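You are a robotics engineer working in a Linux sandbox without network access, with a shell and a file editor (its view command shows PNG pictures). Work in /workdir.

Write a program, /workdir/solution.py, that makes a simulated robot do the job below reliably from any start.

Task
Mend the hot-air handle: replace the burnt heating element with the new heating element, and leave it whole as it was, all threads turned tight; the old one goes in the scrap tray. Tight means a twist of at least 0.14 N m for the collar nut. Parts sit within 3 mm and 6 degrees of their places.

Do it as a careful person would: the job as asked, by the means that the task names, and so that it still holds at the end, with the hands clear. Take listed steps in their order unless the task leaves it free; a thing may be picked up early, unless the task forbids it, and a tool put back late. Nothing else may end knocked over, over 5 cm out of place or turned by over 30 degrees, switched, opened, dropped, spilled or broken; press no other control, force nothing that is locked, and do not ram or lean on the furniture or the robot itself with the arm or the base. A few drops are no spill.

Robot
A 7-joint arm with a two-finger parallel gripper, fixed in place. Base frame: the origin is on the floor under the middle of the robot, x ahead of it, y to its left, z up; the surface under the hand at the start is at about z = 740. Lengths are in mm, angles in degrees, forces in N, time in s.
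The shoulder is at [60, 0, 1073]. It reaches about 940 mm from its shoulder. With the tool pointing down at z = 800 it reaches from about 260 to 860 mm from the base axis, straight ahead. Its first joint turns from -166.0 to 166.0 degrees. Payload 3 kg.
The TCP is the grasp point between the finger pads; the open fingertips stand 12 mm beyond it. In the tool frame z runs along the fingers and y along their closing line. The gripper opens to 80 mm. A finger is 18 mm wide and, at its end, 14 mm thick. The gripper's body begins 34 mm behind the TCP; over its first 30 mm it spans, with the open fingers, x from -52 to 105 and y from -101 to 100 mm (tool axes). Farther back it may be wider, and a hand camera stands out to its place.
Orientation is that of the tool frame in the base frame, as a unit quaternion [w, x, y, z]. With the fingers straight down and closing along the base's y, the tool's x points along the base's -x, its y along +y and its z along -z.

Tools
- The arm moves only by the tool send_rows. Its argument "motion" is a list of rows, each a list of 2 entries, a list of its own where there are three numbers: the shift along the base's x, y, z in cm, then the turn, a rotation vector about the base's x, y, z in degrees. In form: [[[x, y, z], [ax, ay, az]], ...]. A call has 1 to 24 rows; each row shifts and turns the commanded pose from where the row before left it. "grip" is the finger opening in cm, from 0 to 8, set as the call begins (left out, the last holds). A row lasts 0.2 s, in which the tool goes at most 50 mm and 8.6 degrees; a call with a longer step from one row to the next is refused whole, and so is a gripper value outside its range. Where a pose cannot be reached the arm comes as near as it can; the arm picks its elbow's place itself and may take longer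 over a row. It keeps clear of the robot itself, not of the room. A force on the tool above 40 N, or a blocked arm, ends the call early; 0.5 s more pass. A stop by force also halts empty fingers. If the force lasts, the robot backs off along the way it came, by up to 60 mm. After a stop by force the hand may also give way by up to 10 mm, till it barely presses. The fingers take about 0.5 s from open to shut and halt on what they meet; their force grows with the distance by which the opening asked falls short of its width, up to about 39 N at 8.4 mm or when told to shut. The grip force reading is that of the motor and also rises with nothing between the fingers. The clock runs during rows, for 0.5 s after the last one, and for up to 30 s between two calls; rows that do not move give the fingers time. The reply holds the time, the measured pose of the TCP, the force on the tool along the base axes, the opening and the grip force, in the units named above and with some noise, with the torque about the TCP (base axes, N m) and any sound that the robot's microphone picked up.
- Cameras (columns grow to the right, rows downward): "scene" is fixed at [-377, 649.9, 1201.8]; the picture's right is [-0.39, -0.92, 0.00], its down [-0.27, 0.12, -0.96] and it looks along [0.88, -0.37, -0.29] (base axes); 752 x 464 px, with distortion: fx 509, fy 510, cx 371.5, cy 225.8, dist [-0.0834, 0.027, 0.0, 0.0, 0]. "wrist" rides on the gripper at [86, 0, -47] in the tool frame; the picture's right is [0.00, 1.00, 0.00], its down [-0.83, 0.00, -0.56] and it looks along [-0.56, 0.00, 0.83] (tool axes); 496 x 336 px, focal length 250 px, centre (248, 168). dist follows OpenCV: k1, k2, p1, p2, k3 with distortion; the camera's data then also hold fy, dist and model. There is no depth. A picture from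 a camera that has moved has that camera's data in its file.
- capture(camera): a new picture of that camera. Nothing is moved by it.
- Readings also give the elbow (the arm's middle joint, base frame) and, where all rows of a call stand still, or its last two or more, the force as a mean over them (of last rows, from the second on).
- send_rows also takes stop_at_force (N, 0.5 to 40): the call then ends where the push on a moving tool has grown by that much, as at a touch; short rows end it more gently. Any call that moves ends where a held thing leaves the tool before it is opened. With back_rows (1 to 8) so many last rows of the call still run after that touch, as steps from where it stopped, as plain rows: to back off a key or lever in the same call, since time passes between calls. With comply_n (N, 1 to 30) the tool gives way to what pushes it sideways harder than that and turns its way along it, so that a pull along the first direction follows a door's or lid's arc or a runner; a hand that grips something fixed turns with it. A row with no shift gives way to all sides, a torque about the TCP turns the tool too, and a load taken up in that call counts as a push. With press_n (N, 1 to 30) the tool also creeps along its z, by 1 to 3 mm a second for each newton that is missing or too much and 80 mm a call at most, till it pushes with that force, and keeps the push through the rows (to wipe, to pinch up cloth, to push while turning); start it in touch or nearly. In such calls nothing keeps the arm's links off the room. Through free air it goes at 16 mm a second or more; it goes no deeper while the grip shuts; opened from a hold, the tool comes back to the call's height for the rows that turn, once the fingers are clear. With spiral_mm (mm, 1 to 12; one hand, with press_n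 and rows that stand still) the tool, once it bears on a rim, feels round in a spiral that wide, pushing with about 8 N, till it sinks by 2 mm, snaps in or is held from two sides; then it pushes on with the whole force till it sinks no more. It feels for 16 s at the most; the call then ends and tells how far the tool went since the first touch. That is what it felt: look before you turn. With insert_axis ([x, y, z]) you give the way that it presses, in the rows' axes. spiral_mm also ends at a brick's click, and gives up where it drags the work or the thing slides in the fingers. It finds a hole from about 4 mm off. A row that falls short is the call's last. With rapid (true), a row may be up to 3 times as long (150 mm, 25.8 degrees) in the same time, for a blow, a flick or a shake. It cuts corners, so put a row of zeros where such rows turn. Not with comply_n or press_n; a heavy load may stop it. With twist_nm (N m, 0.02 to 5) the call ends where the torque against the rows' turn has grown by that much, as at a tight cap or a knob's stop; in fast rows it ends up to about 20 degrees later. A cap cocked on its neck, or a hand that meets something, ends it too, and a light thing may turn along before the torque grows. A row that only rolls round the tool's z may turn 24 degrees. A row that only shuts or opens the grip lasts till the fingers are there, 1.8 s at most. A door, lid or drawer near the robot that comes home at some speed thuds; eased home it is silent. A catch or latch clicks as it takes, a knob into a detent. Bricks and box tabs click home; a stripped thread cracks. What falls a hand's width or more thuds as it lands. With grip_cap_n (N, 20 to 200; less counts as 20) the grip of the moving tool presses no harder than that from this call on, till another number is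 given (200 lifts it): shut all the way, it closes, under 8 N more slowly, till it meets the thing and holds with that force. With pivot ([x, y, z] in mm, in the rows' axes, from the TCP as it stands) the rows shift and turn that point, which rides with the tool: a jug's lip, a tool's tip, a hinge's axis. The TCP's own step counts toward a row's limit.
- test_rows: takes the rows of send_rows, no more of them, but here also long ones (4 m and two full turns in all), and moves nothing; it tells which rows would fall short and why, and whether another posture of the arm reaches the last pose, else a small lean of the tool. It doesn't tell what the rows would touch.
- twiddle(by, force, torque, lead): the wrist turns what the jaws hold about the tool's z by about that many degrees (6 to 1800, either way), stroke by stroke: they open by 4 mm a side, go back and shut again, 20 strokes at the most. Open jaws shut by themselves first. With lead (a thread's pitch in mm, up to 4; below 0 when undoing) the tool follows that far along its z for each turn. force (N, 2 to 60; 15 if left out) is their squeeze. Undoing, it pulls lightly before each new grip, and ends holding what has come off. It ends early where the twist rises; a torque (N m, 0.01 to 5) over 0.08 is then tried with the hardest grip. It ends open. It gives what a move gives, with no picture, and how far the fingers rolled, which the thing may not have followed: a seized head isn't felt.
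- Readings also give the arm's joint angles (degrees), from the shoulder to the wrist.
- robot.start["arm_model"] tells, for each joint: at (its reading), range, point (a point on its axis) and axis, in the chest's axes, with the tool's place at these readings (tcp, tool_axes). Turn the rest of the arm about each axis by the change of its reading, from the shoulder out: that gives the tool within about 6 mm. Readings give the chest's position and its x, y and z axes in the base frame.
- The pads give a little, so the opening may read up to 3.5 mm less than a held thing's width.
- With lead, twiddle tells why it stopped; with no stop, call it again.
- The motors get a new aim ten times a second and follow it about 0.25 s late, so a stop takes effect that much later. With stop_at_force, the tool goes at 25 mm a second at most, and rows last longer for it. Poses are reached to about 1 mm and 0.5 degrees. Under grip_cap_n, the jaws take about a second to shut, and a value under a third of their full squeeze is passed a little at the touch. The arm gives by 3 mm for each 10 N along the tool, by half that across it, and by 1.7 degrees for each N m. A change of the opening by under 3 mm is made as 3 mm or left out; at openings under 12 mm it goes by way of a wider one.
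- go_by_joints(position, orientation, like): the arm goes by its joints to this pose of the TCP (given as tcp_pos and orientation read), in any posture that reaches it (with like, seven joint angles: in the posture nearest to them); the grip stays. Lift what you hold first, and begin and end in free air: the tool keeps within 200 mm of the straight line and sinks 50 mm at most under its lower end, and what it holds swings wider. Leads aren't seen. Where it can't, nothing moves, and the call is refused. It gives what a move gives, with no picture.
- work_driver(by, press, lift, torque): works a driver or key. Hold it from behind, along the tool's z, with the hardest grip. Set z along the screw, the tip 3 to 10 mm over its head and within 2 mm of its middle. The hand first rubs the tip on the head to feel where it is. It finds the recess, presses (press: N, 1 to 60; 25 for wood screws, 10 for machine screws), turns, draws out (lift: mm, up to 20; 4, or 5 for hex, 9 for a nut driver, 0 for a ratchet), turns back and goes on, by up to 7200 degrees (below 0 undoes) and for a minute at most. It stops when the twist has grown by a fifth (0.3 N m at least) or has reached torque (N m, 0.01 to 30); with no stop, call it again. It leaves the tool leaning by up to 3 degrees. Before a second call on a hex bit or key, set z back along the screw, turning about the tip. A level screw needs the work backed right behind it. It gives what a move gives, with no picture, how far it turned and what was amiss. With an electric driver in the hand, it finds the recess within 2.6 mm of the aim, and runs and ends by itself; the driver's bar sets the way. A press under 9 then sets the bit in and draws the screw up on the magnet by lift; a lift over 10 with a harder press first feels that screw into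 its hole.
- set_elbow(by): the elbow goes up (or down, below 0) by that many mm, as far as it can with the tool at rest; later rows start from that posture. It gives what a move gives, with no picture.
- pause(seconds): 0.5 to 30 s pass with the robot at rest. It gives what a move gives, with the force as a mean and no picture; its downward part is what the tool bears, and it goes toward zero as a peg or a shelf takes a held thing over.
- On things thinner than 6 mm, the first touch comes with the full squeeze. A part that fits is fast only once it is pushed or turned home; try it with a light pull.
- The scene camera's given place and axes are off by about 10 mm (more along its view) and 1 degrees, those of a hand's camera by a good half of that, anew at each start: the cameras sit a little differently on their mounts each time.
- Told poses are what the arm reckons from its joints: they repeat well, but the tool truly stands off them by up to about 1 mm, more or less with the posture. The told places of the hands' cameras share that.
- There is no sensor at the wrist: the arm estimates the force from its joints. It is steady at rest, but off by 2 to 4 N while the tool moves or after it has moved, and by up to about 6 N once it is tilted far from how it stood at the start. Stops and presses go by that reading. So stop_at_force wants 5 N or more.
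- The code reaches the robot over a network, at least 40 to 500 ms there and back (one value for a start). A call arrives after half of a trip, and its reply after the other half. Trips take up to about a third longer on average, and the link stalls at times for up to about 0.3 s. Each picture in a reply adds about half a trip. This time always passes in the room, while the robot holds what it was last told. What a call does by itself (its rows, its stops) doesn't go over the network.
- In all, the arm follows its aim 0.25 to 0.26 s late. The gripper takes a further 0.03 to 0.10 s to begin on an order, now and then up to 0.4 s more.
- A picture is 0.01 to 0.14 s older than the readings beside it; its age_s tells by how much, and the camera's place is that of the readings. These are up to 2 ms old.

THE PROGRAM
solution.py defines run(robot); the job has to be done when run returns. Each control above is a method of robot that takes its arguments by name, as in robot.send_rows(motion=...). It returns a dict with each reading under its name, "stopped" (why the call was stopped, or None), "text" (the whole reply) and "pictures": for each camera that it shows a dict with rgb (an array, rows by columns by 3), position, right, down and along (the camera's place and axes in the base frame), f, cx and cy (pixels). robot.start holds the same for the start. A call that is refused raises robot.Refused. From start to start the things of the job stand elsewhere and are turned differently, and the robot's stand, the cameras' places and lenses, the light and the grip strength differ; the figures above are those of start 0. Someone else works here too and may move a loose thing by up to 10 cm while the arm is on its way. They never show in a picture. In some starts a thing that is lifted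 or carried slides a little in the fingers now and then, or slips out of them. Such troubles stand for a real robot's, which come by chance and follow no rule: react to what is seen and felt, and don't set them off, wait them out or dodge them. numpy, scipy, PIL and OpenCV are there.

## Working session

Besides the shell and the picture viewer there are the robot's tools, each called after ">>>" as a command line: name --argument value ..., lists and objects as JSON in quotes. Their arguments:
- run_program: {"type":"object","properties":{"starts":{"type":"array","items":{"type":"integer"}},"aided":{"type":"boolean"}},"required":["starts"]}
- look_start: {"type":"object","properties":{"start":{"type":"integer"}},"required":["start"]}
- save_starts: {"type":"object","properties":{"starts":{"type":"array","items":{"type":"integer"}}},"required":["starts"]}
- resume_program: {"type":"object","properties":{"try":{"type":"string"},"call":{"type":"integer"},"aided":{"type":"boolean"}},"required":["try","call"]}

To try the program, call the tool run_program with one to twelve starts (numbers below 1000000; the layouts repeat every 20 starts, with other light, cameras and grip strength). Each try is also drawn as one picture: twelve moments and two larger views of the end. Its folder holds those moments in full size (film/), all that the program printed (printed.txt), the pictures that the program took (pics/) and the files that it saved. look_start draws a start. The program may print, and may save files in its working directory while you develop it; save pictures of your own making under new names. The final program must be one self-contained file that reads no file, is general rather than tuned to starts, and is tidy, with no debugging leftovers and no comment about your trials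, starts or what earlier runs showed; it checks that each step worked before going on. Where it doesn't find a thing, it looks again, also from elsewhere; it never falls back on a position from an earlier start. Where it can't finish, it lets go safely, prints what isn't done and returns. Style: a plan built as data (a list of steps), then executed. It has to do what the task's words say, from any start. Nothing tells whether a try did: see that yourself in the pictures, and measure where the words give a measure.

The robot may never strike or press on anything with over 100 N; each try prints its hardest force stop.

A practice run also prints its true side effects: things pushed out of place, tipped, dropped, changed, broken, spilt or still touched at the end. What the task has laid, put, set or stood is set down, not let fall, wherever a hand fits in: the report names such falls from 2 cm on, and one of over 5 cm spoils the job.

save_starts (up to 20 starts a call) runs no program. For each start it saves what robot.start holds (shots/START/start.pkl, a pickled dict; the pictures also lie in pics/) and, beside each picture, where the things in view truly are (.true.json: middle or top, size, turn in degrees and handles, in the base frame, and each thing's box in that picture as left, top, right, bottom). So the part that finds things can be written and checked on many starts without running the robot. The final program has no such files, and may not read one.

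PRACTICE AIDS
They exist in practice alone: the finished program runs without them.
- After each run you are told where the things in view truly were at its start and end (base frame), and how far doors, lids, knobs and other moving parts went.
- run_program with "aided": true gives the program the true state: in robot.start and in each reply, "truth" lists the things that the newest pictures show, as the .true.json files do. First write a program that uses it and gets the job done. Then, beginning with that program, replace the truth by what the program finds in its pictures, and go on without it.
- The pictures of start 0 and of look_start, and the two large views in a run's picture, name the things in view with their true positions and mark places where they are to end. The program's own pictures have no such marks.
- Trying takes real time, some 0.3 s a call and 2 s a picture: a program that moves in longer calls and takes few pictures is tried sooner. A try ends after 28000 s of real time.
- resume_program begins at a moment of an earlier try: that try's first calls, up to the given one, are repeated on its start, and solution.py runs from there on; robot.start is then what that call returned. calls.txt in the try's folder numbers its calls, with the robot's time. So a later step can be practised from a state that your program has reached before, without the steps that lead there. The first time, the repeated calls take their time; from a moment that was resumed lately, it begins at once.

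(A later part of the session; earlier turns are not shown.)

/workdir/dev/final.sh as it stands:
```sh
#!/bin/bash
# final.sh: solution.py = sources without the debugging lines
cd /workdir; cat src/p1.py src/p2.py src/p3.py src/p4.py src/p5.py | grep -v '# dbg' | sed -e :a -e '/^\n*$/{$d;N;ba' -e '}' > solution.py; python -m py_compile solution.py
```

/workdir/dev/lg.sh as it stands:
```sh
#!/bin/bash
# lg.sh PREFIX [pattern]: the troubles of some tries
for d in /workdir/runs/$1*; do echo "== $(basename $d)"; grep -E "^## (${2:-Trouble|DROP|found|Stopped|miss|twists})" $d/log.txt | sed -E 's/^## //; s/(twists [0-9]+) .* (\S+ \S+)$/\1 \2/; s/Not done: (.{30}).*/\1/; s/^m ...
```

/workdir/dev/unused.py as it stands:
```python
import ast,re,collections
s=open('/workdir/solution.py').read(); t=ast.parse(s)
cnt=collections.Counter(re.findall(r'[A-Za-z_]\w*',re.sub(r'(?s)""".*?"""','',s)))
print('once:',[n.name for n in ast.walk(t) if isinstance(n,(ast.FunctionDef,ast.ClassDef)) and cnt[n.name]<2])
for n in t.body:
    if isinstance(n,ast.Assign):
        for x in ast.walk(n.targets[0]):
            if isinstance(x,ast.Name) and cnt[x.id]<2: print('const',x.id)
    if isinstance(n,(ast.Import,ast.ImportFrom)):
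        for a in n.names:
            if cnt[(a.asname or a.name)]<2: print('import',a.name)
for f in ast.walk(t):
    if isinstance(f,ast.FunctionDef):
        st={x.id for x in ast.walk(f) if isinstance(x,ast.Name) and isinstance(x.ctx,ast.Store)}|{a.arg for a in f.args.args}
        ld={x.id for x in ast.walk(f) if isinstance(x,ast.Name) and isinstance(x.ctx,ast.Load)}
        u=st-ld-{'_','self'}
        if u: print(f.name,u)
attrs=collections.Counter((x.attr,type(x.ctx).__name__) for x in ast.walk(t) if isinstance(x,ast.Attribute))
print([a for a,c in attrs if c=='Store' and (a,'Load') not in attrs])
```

>>> run_program --starts '[118,119,120,121,122,113,104,107,110,117]'

```text
start 118: the program ran to its end; ended at 912 s after 433 calls; force stops 0; side effects: none; picture: runs/041_start118/film.png
truly, at the start (base frame, mm): steel barrel middle [362.0, 532.0, 896.0], turned -45.0 degrees; new heating element middle [296.0, 425.0, 747.0], turned -156.0 degrees; collar nut middle [362.0, 532.0, 856.0], turned -45.0 degrees; scrap top [500.0, 554.0, 744.0], turned -11.0 degrees
truly, at the end (base frame, mm): steel barrel middle [362.0, 532.0, 896.0], turned -163.0 degrees; collar nut middle [362.0, 532.0, 856.0], turned -146.0 degrees; burnt heating element middle [493.0, 563.0, 752.0], turned -163.0 degrees; scrap top [500.0, 554.0, 744.0], turned -11.0 degrees; scrap tray middle [500.0, 554.0, 754.0], turned -11.0 degrees; open smartphone middle [547.0, 364.0, 754.0], turned -45.0 degrees; parts mat middle [386.0, 690.0, 752.0], turned -54.0 degrees; leaflet middle [608.0, 718.0, 873.0], turned -46.0 degrees; parts mat middle [521.0, 337.0, 745.0], turned -45.0 degrees; red silicone pad middle [610.0, 427.0, 753.0], turned -45.0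 degrees; new screen middle [484.0, 301.0, 752.0], turned -45.0 degrees; washer middle [382.0, 287.0, 752.0], turned -45.0 degrees; washer middle [411.0, 258.0, 752.0], turned -45.0 degrees; washer middle [441.0, 228.0, 752.0], turned -45.0 degrees; washer middle [471.0, 198.0, 752.0], turned -45.0 degrees
The handle is mended.

start 119: the program ran to its end; ended at 693 s after 389 calls; force stops 0; side effects: none; picture: runs/041_start119/film.png
truly, at the start (base frame, mm): steel barrel middle [362.0, 532.0, 896.0], turned -45.0 degrees; new heating element middle [329.0, 741.0, 747.0], turned 162.0 degrees; collar nut middle [362.0, 532.0, 856.0], turned -45.0 degrees; scrap top [487.0, 514.0, 744.0], turned -40.0 degrees; washer middle [471.0, 198.0, 752.0], turned -45.0 degrees; washer middle [441.0, 228.0, 752.0], turned -45.0 degrees; end fence middle [536.0, 174.0, 750.0], turned 135.0 degrees; washer middle [412.0, 257.0, 752.0], turned -45.0 degrees; washer middle [382.0, 287.0, 752.0], turned -45.0 degrees; clamp bar middle [592.0, 76.0, 745.0], turned 45.0 degrees; new screen middle [484.0, 301.0, 752.0], turned -45.0 degrees
truly, at the end (base frame, mm): steel barrel middle [362.0, 531.0, 896.0], turned -45.0 degrees; collar nut middle [362.0, 532.0, 856.0], turned -27.0 degrees; burnt heating element middle [473.0, 500.0, 752.0], turned -70.0 degrees; scrap top [487.0, 513.0, 744.0], turned -40.0 degrees; scrap tray middle [487.0, 513.0, 754.0], turned -40.0 degrees; leaflet middle [587.0, 693.0, 873.0], turned -45.0 degrees; parts mat middle [365.0, 652.0, 752.0], turned -16.0 degrees; open smartphone middle [547.0, 363.0, 754.0], turned -45.0 degrees; red silicone pad middle [610.0, 426.0, 753.0], turned -45.0 degrees;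 parts mat middle [521.0, 337.0, 745.0], turned -45.0 degrees; new screen middle [484.0, 301.0, 752.0], turned -45.0 degrees; washer middle [382.0, 287.0, 752.0], turned -45.0 degrees; washer middle [412.0, 257.0, 752.0], turned -45.0 degrees; washer middle [441.0, 228.0, 752.0], turned -45.0 degrees; washer middle [471.0, 198.0, 752.0], turned -45.0 degrees
The handle is mended.

start 120: the program ran to its end; ended at 779 s after 444 calls; force stops 0; side effects: none; picture: runs/041_start120/film.png
truly, at the start (base frame, mm): steel barrel middle [327.0, 426.0, 896.0], turned -45.0 degrees; new heating element middle [224.0, 421.0, 747.0], turned 5.0 degrees; collar nut middle [327.0, 426.0, 856.0], turned -45.0 degrees; scrap top [454.0, 408.0, 744.0], turned -48.0 degrees
truly, at the end (base frame, mm): steel barrel middle [327.0, 426.0, 896.0], turned -45.0 degrees; collar nut middle [327.0, 426.0, 856.0], turned -25.0 degrees; burnt heating element middle [448.0, 403.0, 752.0], turned -48.0 degrees; scrap top [454.0, 408.0, 744.0], turned -48.0 degrees; scrap tray middle [454.0, 408.0, 754.0], turned -48.0 degrees; leaflet middle [552.0, 586.0, 873.0], turned -44.0 degrees; parts mat middle [365.0, 554.0, 752.0], turned -39.0 degrees; open smartphone middle [512.0, 257.0, 754.0], turned -45.0 degrees; new screen middle [449.0, 194.0, 752.0], turned -45.0 degrees; parts mat middle [486.0, 231.0, 745.0], turned -45.0 degrees; washer middle [346.0, 181.0, 752.0], turned -45.0 degrees; red silicone pad middle [575.0, 320.0, 753.0], turned -45.0 degrees
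Trouble: the new element does not roll as it should.
The handle is mended.

start 121: the program ran to its end; ended at 694 s after 393 calls; force stops 0; side effects: none; picture: runs/041_start121/film.png
truly, at the start (base frame, mm): steel barrel middle [256.0, 496.0, 896.0], turned -45.0 degrees; new heating element middle [206.0, 676.0, 747.0], turned -149.0 degrees; collar nut middle [256.0, 496.0, 856.0], turned -45.0 degrees; scrap top [370.0, 464.0, 744.0], turned -41.0 degrees
truly, at the end (base frame, mm): steel barrel middle [256.0, 496.0, 896.0], turned -45.0 degrees; collar nut middle [256.0, 496.0, 856.0], turned -23.0 degrees; burnt heating element middle [370.0, 465.0, 752.0], turned -41.0 degrees; scrap top [370.0, 464.0, 744.0], turned -41.0 degrees; scrap tray middle [370.0, 464.0, 754.0], turned -41.0 degrees; leaflet middle [469.0, 652.0, 873.0], turned -43.0 degrees; open smartphone middle [441.0, 328.0, 754.0], turned -45.0 degrees; parts mat middle [172.0, 585.0, 752.0], turned -57.0 degrees; red silicone pad middle [504.0, 391.0, 753.0], turned -45.0 degrees; parts mat middle [415.0, 302.0, 745.0], turned -45.0 degrees; new screen middle [378.0, 265.0, 752.0], turned -45.0 degrees; washer middle [276.0, 252.0, 752.0], turned -45.0 degrees; washer middle [305.0, 222.0, 752.0], turned -45.0 degrees; washer middle [335.0, 192.0, 752.0], turned -45.0 degrees; washer middle [365.0, 163.0, 752.0], turned -45.0 degrees
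The handle is mended.

start 122: the program ran to its end; ended at 805 s after 461 calls; force stops 0; side effects: none; picture: runs/041_start122/film.png
truly, at the start (base frame, mm): steel barrel middle [256.0, 567.0, 896.0], turned -45.0 degrees; new heating element middle [314.0, 636.0, 747.0], turned 89.0 degrees; collar nut middle [256.0, 567.0, 856.0], turned -45.0 degrees; scrap top [382.0, 548.0, 744.0], turned -47.0 degrees; washer middle [365.0, 233.0, 752.0], turned -45.0 degrees; washer middle [335.0, 263.0, 752.0], turned -45.0 degrees; new screen middle [378.0, 336.0, 752.0], turned -45.0 degrees; end fence middle [430.0, 210.0, 750.0], turned 135.0 degrees; washer middle [305.0, 293.0, 752.0], turned -45.0 degrees; open smartphone middle [441.0, 399.0, 754.0], turned -45.0 degrees; washer middle [276.0, 322.0, 752.0], turned -45.0 degrees; parts mat middle [415.0, 373.0, 745.0], turned -45.0 degrees; clamp bar middle [528.0, 153.0, 745.0], turned 45.0 degrees; clamp bar middle [486.0, 111.0, 745.0], turned 45.0 degrees
truly, at the end (base frame, mm): steel barrel middle [256.0, 567.0, 896.0], turned -43.0 degrees; collar nut middle [256.0, 567.0, 856.0], turned -23.0 degrees; burnt heating element middle [378.0, 546.0, 752.0], turned -46.0 degrees; scrap top [382.0, 548.0, 744.0], turned -47.0 degrees; scrap tray middle [382.0, 548.0, 754.0], turned -47.0 degrees; open smartphone middle [441.0, 399.0, 754.0], turned -45.0 degrees; red silicone pad middle [504.0, 462.0, 753.0], turned -45.0 degrees; parts mat middle [415.0, 373.0, 745.0], turned -45.0 degrees; leaflet middle [514.0, 763.0, 873.0], turned -44.0 degrees; new screen middle [378.0, 336.0, 752.0], turned -45.0 degrees; parts mat middle [297.0, 752.0, 752.0], turned -72.0 degrees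; washer middle [276.0, 322.0, 752.0], turned -45.0 degrees; washer middle [305.0, 293.0, 752.0], turned -45.0 degrees; washer middle [335.0, 263.0, 752.0], turned -45.0 degrees; washer middle [365.0, 233.0, 752.0], turned -45.0 degrees
Trouble: the barrel has slipped out of the fingers.
Trouble: the sleeve has slipped out of the fingers.
The handle is mended.

start 113: the program ran to its end; ended at 782 s after 482 calls; force stops 0; side effects: none; picture: runs/041_start113/film.png
truly, at the start (base frame, mm): steel barrel middle [362.0, 602.0, 896.0], turned -45.0 degrees; new heating element middle [444.0, 763.0, 747.0], turned -167.0 degrees; collar nut middle [362.0, 602.0, 856.0], turned -45.0 degrees; scrap top [475.0, 603.0, 744.0], turned -18.0 degrees
truly, at the end (base frame, mm): steel barrel middle [362.0, 603.0, 896.0], turned -45.0 degrees; collar nut middle [362.0, 602.0, 856.0], turned 5.0 degrees; burnt heating element middle [465.0, 594.0, 752.0], turned -169.0 degrees; scrap top [475.0, 603.0, 744.0], turned -18.0 degrees; scrap tray middle [475.0, 603.0, 754.0], turned -18.0 degrees; parts mat middle [312.0, 700.0, 752.0], turned -38.0 degrees; open smartphone middle [547.0, 434.0, 754.0], turned -45.0 degrees; new screen middle [484.0, 371.0, 752.0], turned -45.0 degrees; washer middle [382.0, 358.0, 752.0], turned -45.0 degrees; parts mat middle [521.0, 408.0, 745.0], turned -45.0 degrees; red silicone pad middle [610.0, 497.0, 753.0], turned -45.0 degrees; leaflet middle [609.0, 795.0, 873.0], turned -44.0 degrees; washer middle [412.0, 328.0, 752.0], turned -45.0 degrees; washer middle [441.0, 298.0, 752.0], turned -45.0 degrees; washer middle [471.0, 269.0, 752.0], turned -45.0 degrees
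The handle is mended.

start 104: the program ran to its end; ended at 777 s after 480 calls; force stops 0; side effects: none; picture: runs/041_start104/film.png
truly, at the start (base frame, mm): steel barrel middle [326.0, 638.0, 896.0], turned -45.0 degrees; new heating element middle [280.0, 733.0, 748.0], turned 39.0 degrees; collar nut middle [326.0, 638.0, 856.0], turned -45.0 degrees; scrap top [437.0, 608.0, 744.0], turned -47.0 degrees
truly, at the end (base frame, mm): steel barrel middle [326.0, 638.0, 896.0], turned -45.0 degrees; collar nut middle [326.0, 638.0, 856.0], turned 2.0 degrees; burnt heating element middle [436.0, 613.0, 752.0], turned -167.0 degrees; scrap top [437.0, 608.0, 744.0], turned -47.0 degrees; scrap tray middle [437.0, 608.0, 754.0], turned -47.0 degrees; leaflet middle [553.0, 796.0, 873.0], turned -44.0 degrees; open smartphone middle [512.0, 470.0, 754.0], turned -45.0 degrees; parts mat middle [321.0, 767.0, 752.0], turned -47.0 degrees; new screen middle [449.0, 407.0, 752.0], turned -45.0 degrees; parts mat middle [486.0, 444.0, 745.0], turned -45.0 degrees; washer middle [346.0, 393.0, 752.0], turned -45.0 degrees; red silicone pad middle [575.0, 533.0, 753.0], turned -45.0 degrees; washer middle [376.0, 364.0, 752.0], turned -45.0 degrees; washer middle [406.0, 334.0, 752.0], turned -45.0 degrees; washer middle [435.0, 304.0, 752.0], turned -45.0 degrees
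The handle is mended.

start 107: the program ran to its end; ended at 709 s after 423 calls; force stops 0; side effects: none; picture: runs/041_start107/film.png
truly, at the start (base frame, mm): steel barrel middle [682.0, 220.0, 896.0], turned -90.0 degrees; new heating element middle [742.0, 266.0, 748.0], turned -154.0 degrees; collar nut middle [682.0, 220.0, 856.0], turned -90.0 degrees; scrap top [733.0, 121.0, 744.0], turned -96.0 degrees; end fence middle [552.0, -156.0, 750.0], turned 90.0 degrees; washer middle [523.0, -93.0, 752.0], turned -90.0 degrees; clamp bar middle [522.0, -265.0, 745.0], turned 0.0 degrees; washer middle [523.0, -51.0, 752.0], turned -90.0 degrees; clamp bar middle [582.0, -265.0, 745.0], turned 0.0 degrees
truly, at the end (base frame, mm): steel barrel middle [682.0, 220.0, 896.0], turned -90.0 degrees; collar nut middle [682.0, 220.0, 856.0], turned -52.0 degrees; burnt heating element middle [733.0, 123.0, 752.0], turned -126.0 degrees; scrap top [733.0, 121.0, 744.0], turned -96.0 degrees; scrap tray middle [733.0, 121.0, 754.0], turned -96.0 degrees; leaflet middle [957.0, 175.0, 873.0], turned -92.0 degrees; open smartphone middle [694.0, -30.0, 754.0], turned -90.0 degrees; parts mat middle [778.0, 326.0, 752.0], turned -102.0 degrees; parts mat middle [657.0, -30.0, 745.0], turned -90.0 degrees; new screen middle [605.0, -30.0, 752.0], turned -90.0 degrees; red silicone pad middle [783.0, -30.0, 753.0], turned -90.0 degrees; washer middle [523.0, 33.0, 752.0], turned -90.0 degrees; washer middle [523.0, -9.0, 752.0], turned -90.0 degrees; washer middle [523.0, -51.0, 752.0], turned -90.0 degrees; washer middle [523.0, -93.0, 752.0], turned -90.0 degrees
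The handle is mended.

start 110: the program ran to its end; ended at 868 s after 400 calls; force stops 0; side effects: none; picture: runs/041_start110/film.png
truly, at the start (base frame, mm): steel barrel middle [221.0, 532.0, 896.0], turned -45.0 degrees; new heating element middle [132.0, 673.0, 750.0], turned -75.0 degrees; collar nut middle [221.0, 532.0, 856.0], turned -45.0 degrees; scrap top [333.0, 503.0, 744.0], turned -51.0 degrees
truly, at the end (base frame, mm): steel barrel middle [221.0, 532.0, 896.0], turned -45.0 degrees; collar nut middle [221.0, 532.0, 856.0], turned -31.0 degrees; burnt heating element middle [331.0, 504.0, 752.0], turned -51.0 degrees; scrap top [333.0, 503.0, 744.0], turned -51.0 degrees; scrap tray middle [333.0, 503.0, 754.0], turned -51.0 degrees; leaflet middle [446.0, 692.0, 873.0], turned -47.0 degrees; open smartphone middle [406.0, 363.0, 754.0], turned -45.0 degrees; parts mat middle [183.0, 668.0, 752.0], turned -33.0 degrees; red silicone pad middle [469.0, 426.0, 753.0], turned -45.0 degrees; parts mat middle [380.0, 337.0, 745.0], turned -45.0 degrees; new screen middle [343.0, 301.0, 752.0], turned -45.0 degrees; washer middle [240.0, 287.0, 752.0], turned -45.0 degrees; washer middle [270.0, 257.0, 752.0], turned -45.0 degrees; washer middle [300.0, 228.0, 752.0], turned -45.0 degrees; washer middle [330.0, 198.0, 752.0], turned -45.0 degrees
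The handle is mended.

start 117: the program ran to its end; ended at 908 s after 475 calls; force stops 0; side effects: none; picture: runs/041_start117/film.png
truly, at the start (base frame, mm): steel barrel middle [362.0, 603.0, 896.0], turned -45.0 degrees; new heating element middle [421.0, 663.0, 747.0], turned -33.0 degrees; collar nut middle [362.0, 603.0, 856.0], turned -45.0 degrees; scrap top [499.0, 590.0, 744.0], turned -45.0 degrees
truly, at the end (base frame, mm): steel barrel middle [362.0, 602.0, 896.0], turned -44.0 degrees; collar nut middle [362.0, 603.0, 856.0], turned 12.0 degrees; burnt heating element middle [518.0, 606.0, 752.0], turned 104.0 degrees; scrap top [499.0, 590.0, 744.0], turned -45.0 degrees; scrap tray middle [499.0, 590.0, 754.0], turned -45.0 degrees; leaflet middle [587.0, 777.0, 873.0], turned -47.0 degrees; open smartphone middle [547.0, 434.0, 754.0], turned -45.0 degrees; parts mat middle [379.0, 750.0, 752.0], turned -71.0 degrees; new screen middle [484.0, 371.0, 752.0], turned -45.0 degrees; washer middle [382.0, 358.0, 752.0], turned -45.0 degrees; parts mat middle [521.0, 408.0, 745.0], turned -45.0 degrees; red silicone pad middle [610.0, 497.0, 753.0], turned -45.0 degrees; washer middle [411.0, 328.0, 752.0], turned -45.0 degrees
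The handle is mended.
```

```bash
cd /workdir && bash dev/lg.sh 041 "Trouble|found|Stopped|miss|twists|TRACE" | tr '\n' ';' | sed 's/==/\n/g' | cut -c1-330; echo; grep -E "^## (stereo|grip|Trouble|held|touch)" runs/041_start120/log.txt | sed -n '4,30p' | cut -c1-110; grep "<roll_element" runs/041_start120/log.txt | sed -n '1,17p' | sed -E 's/<ready.*\{/ {/' | cut -c1-150
```

```text
 041_start104;twists 1140 0.2 0.39;
 041_start107;twists 1200 0.22 0.69;
 041_start110;miss;twists 1300 -0.13 0.78;
 041_start113;twists 1080 0.02 0.43;
 041_start117;twists 1080 -0.04 0.58;
 041_start118;twists 1200 0.27 0.46;
 041_start119;twists 1200 0.25 0.46;
 041_start120;Trouble: the new element does not roll as it should.;twists 1100 -0.02 0.37;
 041_start121;twists 1100 0.0 0.52;
 041_start122;Trouble: the barrel has slipped out of the fingers.;found barrel [395.3 878.3 764.4] [234.1  32.  -11.7] 0.28 [25 24 23];Trouble: the sleeve has slipped out of the fingers.;found sleeve [140.3 490.8 767. ] [  0. -90.   0.] 0.72 [44  4  3];miss;twists 1200 0.3 0.41;

## grip [222.4 441.9 756.9  94.8 -45. ] 27.0 15.0 0.0 lay [187.6 322.4 756.8 -48.1 -45. ]
## touch [0.4 0.2 0.2]
## stereo [171.6 340.6 747.4 -48.8  -0.   -1.3] 0.8823529411764706
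## stereo [175.  343.6 747.2 -48.7   0.  -27.4] 0.8235294117647058
## stereo [173.4 342.6 747.2 -48.8   0.1 -10.6] 0.875
## stereo [169.5 338.9 747.6 -48.8  -0.1  18. ] 0.8897058823529411
## stereo [171.3 340.9 747.7 -48.9  -0.5  -2.4] 0.9117647058823529
## Trouble: the new element does not roll as it should.
## stereo [177.1 346.3 747.7 -48.7  -0.2 -56.4] 0.8455882352941176
## held [177.1 345.7 747.7 -48.7  -0.2 -60.3] 0.9523809523809523
## held again [177.  345.7 747.7 -48.6  -0.2 -61.7] 0.9166666666666666
231 t396.5 slide<go<travel<roll_element {} p[168.8, 338.2, 790.1] F[0.6, -1.4, -2.2] Tz-0.02 w23.9 q[ 83  21   1 140 -37  59 -14]  
232 t397.9 close<roll_element {'grip': 0, 'grip_cap_n': 20} p[168.7, 338.3, 790.0] F[0.7, -1.4, -2.4] Tz-0.03 w0.0 q[ 83  21   1 140 -37  59 -14]  
233 t399.7 slide<touch_down<roll_element {'stop_at_force': 7} p[168.8, 339.0, 772.7] F[-0.1, -0.5, -0.1] Tz-0.09 w0.0 q[ 83  24   1 139 -38  57 -13]  
234 t401.7 slide<touch_down<roll_element {'stop_at_force': 5} p[168.5, 339.0, 769.9] F[0.8, -2.0, -0.5] Tz-0.18 w0.0 q[ 83  25   1 139 -38  57 -13] st
235 t402.7 slide<roll_element {} p[168.4, 339.1, 769.8] F[1.6, -2.5, 0.7] Tz-0.19 w0.0 q[ 83  25   1 139 -38  57 -13]  
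236 t404.9 slide<roll_element {} p[177.5, 347.1, 769.8] F[-1.0, -0.3, 4.8] Tz-0.05 w0.0 q[ 82  26   0 137 -38  57 -14]  
237 t407.1 slide<go<rise<roll_element {} p[178.0, 346.8, 788.0] F[0.9, -0.1, -3.2] Tz-0.19 w0.0 q[ 82  23   1 138 -37  59 -15]  
238 t408.1 open<roll_element {'grip': 2.6} p[178.0, 346.9, 788.2] F[0.2, -1.1, -3.0] Tz-0.17 w26.0 q[ 82  22   1 138 -37  59 -15]  
245 t415.9 slide<go<travel<roll_element {} p[174.0, 342.0, 789.4] F[-0.2, -0.6, -2.6] Tz-0.16 w26.0 q[ 81  22   2 139 -38  59 -14]  
246 t417.7 close<roll_element {'grip': 0, 'grip_cap_n': 20} p[173.9, 342.1, 789.4] F[-0.2, -0.8, -2.5] Tz-0.15 w0.0 q[ 81  22   2 139 -38  59 -14]  
247 t419.5 slide<touch_down<roll_element {'stop_at_force': 7} p[174.2, 342.1, 772.2] F[-1.1, -1.0, -0.9] Tz-0.09 w0.0 q[ 81  25   2 138 -39  57 -13]  
248 t421.6 slide<touch_down<roll_element {'stop_at_force': 5} p[174.4, 342.2, 769.9] F[-0.7, -0.7, -1.1] Tz-0.09 w0.0 q[ 83  25   0 138 -38  57 -13] s
249 t422.6 slide<roll_element {} p[174.3, 342.4, 769.9] F[0.0, -1.4, 0.3] Tz-0.1 w0.0 q[ 83  25   0 138 -38  57 -13]  
250 t424.0 slide<roll_element {} p[178.5, 346.5, 769.8] F[0.6, -1.7, 5.2] Tz0.07 w0.0 q[ 82  25   0 137 -38  57 -14]  
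251 t426.2 slide<go<rise<roll_element {} p[178.4, 346.2, 788.6] F[0.9, 0.0, -2.1] Tz-0.26 w0.0 q[ 82  22   1 138 -38  59 -15]  
252 t427.2 open<roll_element {'grip': 2.6} p[178.4, 346.2, 788.6] F[0.9, 0.2, -2.2] Tz-0.27 w26.0 q[ 82  22   1 138 -38  59 -15]  
259 t435.1 slide<go<travel<roll_element {} p[171.7, 341.0, 789.8] F[-1.0, -1.7, -1.9] Tz-0.1 w26.0 q[ 81  21   2 140 -38  58 -14]  
```

```bash
cd /workdir && bash dev/final.sh && python dev/unused.py && cp solution.py dev/final_b.py && cp -r src dev/src_ctx7b && md5sum solution.py && grep -cE "dbg|harness|pickle|truth" solution.py; tail -62 solution.py | head -62
```

```text
once: ['run']
[]
40ab6fb8e327fddfc4b68fc49828bd8e  solution.py
0
        if self.arm.click == "pop":
            for part in (BARREL, SLEEVE):
                if part in self.on_handle:
                    self.set_aside(part)
            self.press_element()
        for part in (SLEEVE, BARREL):
            if part not in self.on_handle:
                self.put_back(part)
        if self.arm.click == "pop":
            raise Trouble("the new element has come loose")

    def finish(self):
        self.arm.withdraw()


PLAN = [
    ("find the handle and map the bench", Job.find_handle),
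    ("unscrew the collar nut", Job.unscrew_nut),
    ("see what has moved meanwhile", Job.survey),
    ("stand the barrel aside, with the nut on it", Job.set_aside, BARREL),
    ("stand the sleeve aside", Job.set_aside, SLEEVE),
    ("lay the burnt element in the scrap tray", Job.scrap_old_element),
    ("see what has moved meanwhile", Job.survey),
    ("look how the socket's holes lie", Job.find_holes),
    ("plug the new element in and press it home", Job.fit_new_element),
    ("put the sleeve back", Job.put_back, SLEEVE),
    ("put the barrel back", Job.put_back, BARREL),
    ("make sure that the element has stayed home", Job.check_element),
    ("screw the collar nut tight", Job.tighten_nut),
    ("take the hand clear", Job.finish),
]
REMEDIES = [Job.get_clear, Job.get_clear, Job.get_clear, Job.let_go]
ATTEMPTS = 8


def succeeds(action, *arguments):
    try:
        action(*arguments)
    except Exception as trouble:  # a refused call or a failed fit is met like any other trouble
        print(f"Trouble: {trouble}.")
        return False
    return True


def carry_out(job, step, arguments):
    """Do one step, emptying the hand and beginning it again after trouble; returns whether it was done."""
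    for _ in range(ATTEMPTS):
        if succeeds(step, job, *arguments):
            return True
        if not any(succeeds(remedy, job) for remedy in REMEDIES) and job.arm.held:
            break
    return False


def run(robot):
    warnings.simplefilter("ignore", RuntimeWarning)
    job = Job(robot)
    for index, (_, step, *arguments) in enumerate(PLAN):
        if not carry_out(job, step, arguments):
            print("Stopped. Not done: " + "; ".join(title for title, *_ in PLAN[index:]) + ".")
            return
    print("The handle is mended.")
```

>>> run_program --starts '[123,124,125,126,127,128,129,130,131,132]'

```text
start 123: the program ran to its end; ended at 927 s after 490 calls; force stops 0; side effects: none; picture: runs/042_start123/film.png
truly, at the start (base frame, mm): steel barrel middle [256.0, 496.0, 896.0], turned -45.0 degrees; new heating element middle [277.0, 635.0, 747.0], turned 138.0 degrees; collar nut middle [256.0, 496.0, 856.0], turned -45.0 degrees; scrap top [368.0, 467.0, 744.0], turned -36.0 degrees
truly, at the end (base frame, mm): steel barrel middle [256.0, 496.0, 896.0], turned -47.0 degrees; collar nut middle [256.0, 496.0, 856.0], turned -19.0 degrees; burnt heating element middle [365.0, 464.0, 752.0], turned -37.0 degrees; scrap top [368.0, 467.0, 744.0], turned -36.0 degrees; scrap tray middle [368.0, 467.0, 754.0], turned -36.0 degrees; leaflet middle [486.0, 667.0, 873.0], turned -42.0 degrees; parts mat middle [192.0, 597.0, 752.0], turned -32.0 degrees; open smartphone middle [441.0, 328.0, 754.0], turned -45.0 degrees; red silicone pad middle [504.0, 391.0, 753.0], turned -45.0 degrees; parts mat middle [415.0, 302.0, 745.0], turned -45.0 degrees; new screen middle [378.0, 265.0, 752.0], turned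 -45.0 degrees; washer middle [276.0, 252.0, 752.0], turned -45.0 degrees; washer middle [305.0, 222.0, 752.0], turned -45.0 degrees
Trouble: the barrel does not go on.
The handle is mended.

start 124: the program ran to its end; ended at 915 s after 512 calls; force stops 0; side effects: none; picture: runs/042_start124/film.png
truly, at the start (base frame, mm): steel barrel middle [326.0, 638.0, 896.0], turned -45.0 degrees; new heating element middle [280.0, 733.0, 748.0], turned 39.0 degrees; collar nut middle [326.0, 638.0, 856.0], turned -45.0 degrees; scrap top [437.0, 608.0, 744.0], turned -47.0 degrees
truly, at the end (base frame, mm): steel barrel middle [326.0, 638.0, 896.0], turned -45.0 degrees; collar nut middle [326.0, 638.0, 856.0], turned 8.0 degrees; burnt heating element middle [435.0, 617.0, 752.0], turned -168.0 degrees; scrap top [437.0, 608.0, 744.0], turned -47.0 degrees; scrap tray middle [437.0, 608.0, 754.0], turned -47.0 degrees; leaflet middle [553.0, 796.0, 873.0], turned -44.0 degrees; open smartphone middle [512.0, 470.0, 754.0], turned -45.0 degrees; parts mat middle [321.0, 767.0, 752.0], turned -47.0 degrees; new screen middle [449.0, 407.0, 752.0], turned -45.0 degrees; parts mat middle [486.0, 444.0, 745.0], turned -45.0 degrees; red silicone pad middle [575.0, 533.0, 753.0], turned -45.0 degrees; washer middle [346.0, 393.0, 752.0], turned -45.0 degrees; washer middle [376.0, 364.0, 752.0], turned -45.0 degrees; washer middle [406.0, 334.0, 752.0], turned -45.0 degrees; washer middle [435.0, 304.0, 752.0], turned -45.0 degrees
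Trouble: the new element is not where it was seen.
The handle is mended.

start 125: the program ran to its end; ended at 832 s after 458 calls; force stops 0; side effects: none; picture: runs/042_start125/film.png
truly, at the start (base frame, mm): steel barrel middle [291.0, 532.0, 896.0], turned -45.0 degrees; new heating element middle [361.0, 666.0, 749.0], turned -121.0 degrees; collar nut middle [291.0, 532.0, 856.0], turned -45.0 degrees; scrap top [404.0, 496.0, 744.0], turned -42.0 degrees
truly, at the end (base frame, mm): steel barrel middle [291.0, 532.0, 896.0], turned 45.0 degrees; collar nut middle [291.0, 532.0, 856.0], turned 59.0 degrees; burnt heating element middle [400.0, 493.0, 752.0], turned -42.0 degrees; scrap top [404.0, 496.0, 744.0], turned -42.0 degrees; scrap tray middle [404.0, 496.0, 754.0], turned -42.0 degrees; open smartphone middle [476.0, 364.0, 754.0], turned -45.0 degrees; leaflet middle [534.0, 725.0, 873.0], turned -43.0 degrees; red silicone pad middle [539.0, 427.0, 753.0], turned -45.0 degrees; parts mat middle [450.0, 337.0, 745.0], turned -45.0 degrees; parts mat middle [323.0, 703.0, 752.0], turned -32.0 degrees; new screen middle [414.0, 301.0, 752.0], turned -45.0 degrees; washer middle [311.0, 287.0, 752.0], turned -45.0 degrees
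Trouble: the new element does not roll as it should.
The handle is mended.

start 126: the program ran to its end; ended at 839 s after 405 calls; force stops 0; side effects: none; picture: runs/042_start126/film.png
truly, at the start (base frame, mm): steel barrel middle [532.0, 70.0, 896.0], turned -90.0 degrees; new heating element middle [577.0, 171.0, 747.0], turned -119.0 degrees; collar nut middle [532.0, 70.0, 856.0], turned -90.0 degrees; scrap top [599.0, -31.0, 744.0], turned -86.0 degrees
truly, at the end (base frame, mm): steel barrel middle [533.0, 70.0, 896.0], turned -90.0 degrees; collar nut middle [532.0, 70.0, 856.0], turned -75.0 degrees; burnt heating element middle [594.0, -28.0, 752.0], turned -87.0 degrees; scrap top [599.0, -31.0, 744.0], turned -86.0 degrees; scrap tray middle [599.0, -31.0, 754.0], turned -86.0 degrees; parts mat middle [638.0, 79.0, 752.0], turned -92.0 degrees; leaflet middle [797.0, 27.0, 873.0], turned -88.0 degrees; open smartphone middle [544.0, -180.0, 754.0], turned -90.0 degrees; new screen middle [455.0, -180.0, 752.0], turned -90.0 degrees; washer middle [373.0, -117.0, 752.0], turned -90.0 degrees; parts mat middle [507.0, -180.0, 745.0], turned -90.0 degrees; red silicone pad middle [633.0, -180.0, 753.0], turned -90.0 degrees; washer middle [373.0, -159.0, 752.0], turned -90.0 degrees; washer middle [373.0, -201.0, 752.0], turned -90.0 degrees; washer middle [373.0, -243.0, 752.0], turned -90.0 degrees
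The handle is mended.

start 127: the program ran to its end; ended at 798 s after 456 calls; force stops 0; side effects: none; picture: runs/042_start127/film.png
truly, at the start (base frame, mm): steel barrel middle [682.0, 220.0, 896.0], turned -90.0 degrees; new heating element middle [742.0, 266.0, 748.0], turned -154.0 degrees; collar nut middle [682.0, 220.0, 856.0], turned -90.0 degrees; scrap top [733.0, 121.0, 744.0], turned -96.0 degrees
truly, at the end (base frame, mm): steel barrel middle [681.0, 220.0, 896.0], turned -87.0 degrees; collar nut middle [682.0, 220.0, 856.0], turned -60.0 degrees; burnt heating element middle [734.0, 123.0, 752.0], turned -125.0 degrees; scrap top [733.0, 121.0, 744.0], turned -96.0 degrees; scrap tray middle [733.0, 121.0, 754.0], turned -96.0 degrees; leaflet middle [957.0, 175.0, 873.0], turned -92.0 degrees; open smartphone middle [694.0, -30.0, 754.0], turned -90.0 degrees; parts mat middle [778.0, 326.0, 752.0], turned -102.0 degrees; parts mat middle [657.0, -30.0, 745.0], turned -90.0 degrees; new screen middle [605.0, -30.0, 752.0], turned -90.0 degrees; red silicone pad middle [783.0, -30.0, 753.0], turned -90.0 degrees; washer middle [523.0, 33.0, 752.0], turned -90.0 degrees; washer middle [523.0, -9.0, 752.0], turned -90.0 degrees; washer middle [523.0, -51.0, 752.0], turned -90.0 degrees; washer middle [523.0, -93.0, 752.0], turned -90.0 degrees
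The handle is mended.

start 128: the program ran to its end; ended at 817 s after 421 calls; force stops 0; side effects: none; picture: runs/042_start128/film.png
truly, at the start (base frame, mm): steel barrel middle [482.0, 170.0, 896.0], turned -90.0 degrees; new heating element middle [375.0, 89.0, 747.0], turned 28.0 degrees; collar nut middle [482.0, 170.0, 856.0], turned -90.0 degrees; scrap top [559.0, 66.0, 744.0], turned -85.0 degrees
truly, at the end (base frame, mm): steel barrel middle [482.0, 170.0, 896.0], turned 0.0 degrees; collar nut middle [482.0, 170.0, 856.0], turned 21.0 degrees; burnt heating element middle [551.0, 66.0, 752.0], turned -85.0 degrees; scrap top [559.0, 66.0, 744.0], turned -85.0 degrees; scrap tray middle [559.0, 66.0, 754.0], turned -85.0 degrees; parts mat middle [585.0, 239.0, 752.0], turned -120.0 degrees; leaflet middle [773.0, 136.0, 873.0], turned -88.0 degrees; open smartphone middle [494.0, -80.0, 754.0], turned -90.0 degrees; red silicone pad middle [583.0, -80.0, 753.0], turned -90.0 degrees; parts mat middle [457.0, -80.0, 745.0], turned -90.0 degrees; new screen middle [405.0, -80.0, 752.0], turned -90.0 degrees; washer middle [323.0, -17.0, 752.0], turned -90.0 degrees; washer middle [323.0, -59.0, 752.0], turned -90.0 degrees; washer middle [323.0, -101.0, 752.0], turned -90.0 degrees
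Trouble: the sleeve does not stand where it should.
The handle is mended.

start 129: the program ran to its end; ended at 707 s after 400 calls; force stops 0; side effects: none; picture: runs/042_start129/film.png
truly, at the start (base frame, mm): steel barrel middle [327.0, 567.0, 896.0], turned -45.0 degrees; new heating element middle [273.0, 492.0, 747.0], turned 48.0 degrees; collar nut middle [327.0, 567.0, 856.0], turned -45.0 degrees; scrap top [421.0, 512.0, 744.0], turned -39.0 degrees
truly, at the end (base frame, mm): steel barrel middle [327.0, 567.0, 896.0], turned -45.0 degrees; collar nut middle [327.0, 567.0, 856.0], turned -23.0 degrees; burnt heating element middle [415.0, 512.0, 752.0], turned -68.0 degrees; scrap top [421.0, 512.0, 744.0], turned -39.0 degrees; scrap tray middle [421.0, 512.0, 754.0], turned -39.0 degrees; leaflet middle [547.0, 733.0, 873.0], turned -43.0 degrees; parts mat middle [291.0, 683.0, 752.0], turned -68.0 degrees; open smartphone middle [512.0, 399.0, 754.0], turned -45.0 degrees; red silicone pad middle [575.0, 462.0, 753.0], turned -45.0 degrees; parts mat middle [486.0, 373.0, 745.0], turned -45.0 degrees; new screen middle [449.0, 336.0, 752.0], turned -45.0 degrees; washer middle [346.0, 322.0, 752.0], turned -45.0 degrees; washer middle [376.0, 293.0, 752.0], turned -45.0 degrees
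The handle is mended.

start 130: the program ran to its end; ended at 816 s after 413 calls; force stops 0; side effects: none; picture: runs/042_start130/film.png
truly, at the start (base frame, mm): steel barrel middle [221.0, 532.0, 896.0], turned -45.0 degrees; new heating element middle [132.0, 673.0, 750.0], turned -75.0 degrees; collar nut middle [221.0, 532.0, 856.0], turned -45.0 degrees; scrap top [333.0, 503.0, 744.0], turned -51.0 degrees
truly, at the end (base frame, mm): steel barrel middle [220.0, 532.0, 896.0], turned -45.0 degrees; collar nut middle [221.0, 532.0, 856.0], turned -37.0 degrees; burnt heating element middle [327.0, 501.0, 752.0], turned -52.0 degrees; scrap top [333.0, 503.0, 744.0], turned -51.0 degrees; scrap tray middle [333.0, 503.0, 754.0], turned -51.0 degrees; leaflet middle [446.0, 692.0, 873.0], turned -47.0 degrees; open smartphone middle [406.0, 363.0, 754.0], turned -45.0 degrees; parts mat middle [183.0, 668.0, 752.0], turned -33.0 degrees; red silicone pad middle [469.0, 426.0, 753.0], turned -45.0 degrees; parts mat middle [380.0, 337.0, 745.0], turned -45.0 degrees; new screen middle [343.0, 301.0, 752.0], turned -45.0 degrees; washer middle [240.0, 287.0, 752.0], turned -45.0 degrees
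Trouble: the new element is not where it was seen.
The handle is mended.

start 131: the program ran to its end; ended at 725 s after 395 calls; force stops 0; side effects: none; picture: runs/042_start131/film.png
truly, at the start (base frame, mm): steel barrel middle [256.0, 567.0, 896.0], turned -45.0 degrees; new heating element middle [336.0, 658.0, 747.0], turned -52.0 degrees; collar nut middle [256.0, 567.0, 856.0], turned -45.0 degrees; scrap top [386.0, 564.0, 744.0], turned -44.0 degrees
truly, at the end (base frame, mm): steel barrel middle [256.0, 567.0, 896.0], turned -45.0 degrees; collar nut middle [256.0, 567.0, 856.0], turned -25.0 degrees; burnt heating element middle [388.0, 567.0, 752.0], turned -45.0 degrees; scrap top [386.0, 564.0, 744.0], turned -44.0 degrees; scrap tray middle [386.0, 564.0, 754.0], turned -44.0 degrees; leaflet middle [490.0, 739.0, 873.0], turned -42.0 degrees; open smartphone middle [441.0, 399.0, 754.0], turned -45.0 degrees; parts mat middle [137.0, 600.0, 752.0], turned -15.0 degrees; red silicone pad middle [504.0, 462.0, 753.0], turned -45.0 degrees; parts mat middle [415.0, 373.0, 745.0], turned -45.0 degrees; new screen middle [378.0, 336.0, 752.0], turned -45.0 degrees; washer middle [276.0, 323.0, 752.0], turned -45.0 degrees; washer middle [305.0, 293.0, 752.0], turned -45.0 degrees; washer middle [335.0, 263.0, 752.0], turned -45.0 degrees; washer middle [365.0, 233.0, 752.0], turned -45.0 degrees
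The handle is mended.

start 132: the program ran to its end; ended at 1022 s after 484 calls; force stops 0; side effects: none; picture: runs/042_start132/film.png
truly, at the start (base frame, mm): steel barrel middle [326.0, 497.0, 896.0], turned -45.0 degrees; new heating element middle [247.0, 447.0, 747.0], turned -143.0 degrees; collar nut middle [326.0, 497.0, 856.0], turned -45.0 degrees; scrap top [440.0, 466.0, 744.0], turned -39.0 degrees
truly, at the end (base frame, mm): steel barrel middle [327.0, 496.0, 896.0], turned 45.0 degrees; collar nut middle [326.0, 497.0, 856.0], turned 64.0 degrees; burnt heating element middle [439.0, 467.0, 752.0], turned -40.0 degrees; scrap top [440.0, 466.0, 744.0], turned -39.0 degrees; scrap tray middle [440.0, 466.0, 754.0], turned -39.0 degrees; open smartphone middle [512.0, 328.0, 754.0], turned -45.0 degrees; parts mat middle [309.0, 625.0, 752.0], turned -36.0 degrees; leaflet middle [565.0, 677.0, 873.0], turned -42.0 degrees; red silicone pad middle [575.0, 391.0, 753.0], turned -45.0 degrees; parts mat middle [486.0, 302.0, 745.0], turned -45.0 degrees; new screen middle [449.0, 265.0, 752.0], turned -45.0 degrees; washer middle [346.0, 252.0, 752.0], turned -45.0 degrees; washer middle [376.0, 222.0, 752.0], turned -45.0 degrees
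Trouble: the new element has slipped out of the fingers.
Trouble: the sleeve sticks on its way down.
The handle is mended.
```

```bash
cd /workdir && md5sum solution.py dev/final_b.py && wc -l solution.py && ls runs | tail -15 && ls runs/042_start132 && cat runs/042_start132/printed.txt
```

```text
40ab6fb8e327fddfc4b68fc49828bd8e  solution.py
40ab6fb8e327fddfc4b68fc49828bd8e  dev/final_b.py
1879 solution.py
041_start118
041_start119
041_start120
041_start121
041_start122
042_start123
042_start124
042_start125
042_start126
042_start127
042_start128
042_start129
042_start130
042_start131
042_start132
calls.txt
film
film.png
pics
printed.txt
solution.py
Trouble: the new element has slipped out of the fingers.
Trouble: the sleeve sticks on its way down.
The handle is mended.
```

```bash
cd /workdir && for d in runs/042_start*; do echo "== $d"; cat $d/printed.txt; done
```

```text
== runs/042_start123
Trouble: the barrel does not go on.
The handle is mended.
== runs/042_start124
Trouble: the new element is not where it was seen.
The handle is mended.
== runs/042_start125
Trouble: the new element does not roll as it should.
The handle is mended.
== runs/042_start126
The handle is mended.
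== runs/042_start127
The handle is mended.
== runs/042_start128
Trouble: the sleeve does not stand where it should.
The handle is mended.
== runs/042_start129
The handle is mended.
== runs/042_start130
Trouble: the new element is not where it was seen.
The handle is mended.
== runs/042_start131
The handle is mended.
== runs/042_start132
Trouble: the new element has slipped out of the fingers.
Trouble: the sleeve sticks on its way down.
The handle is mended.
```

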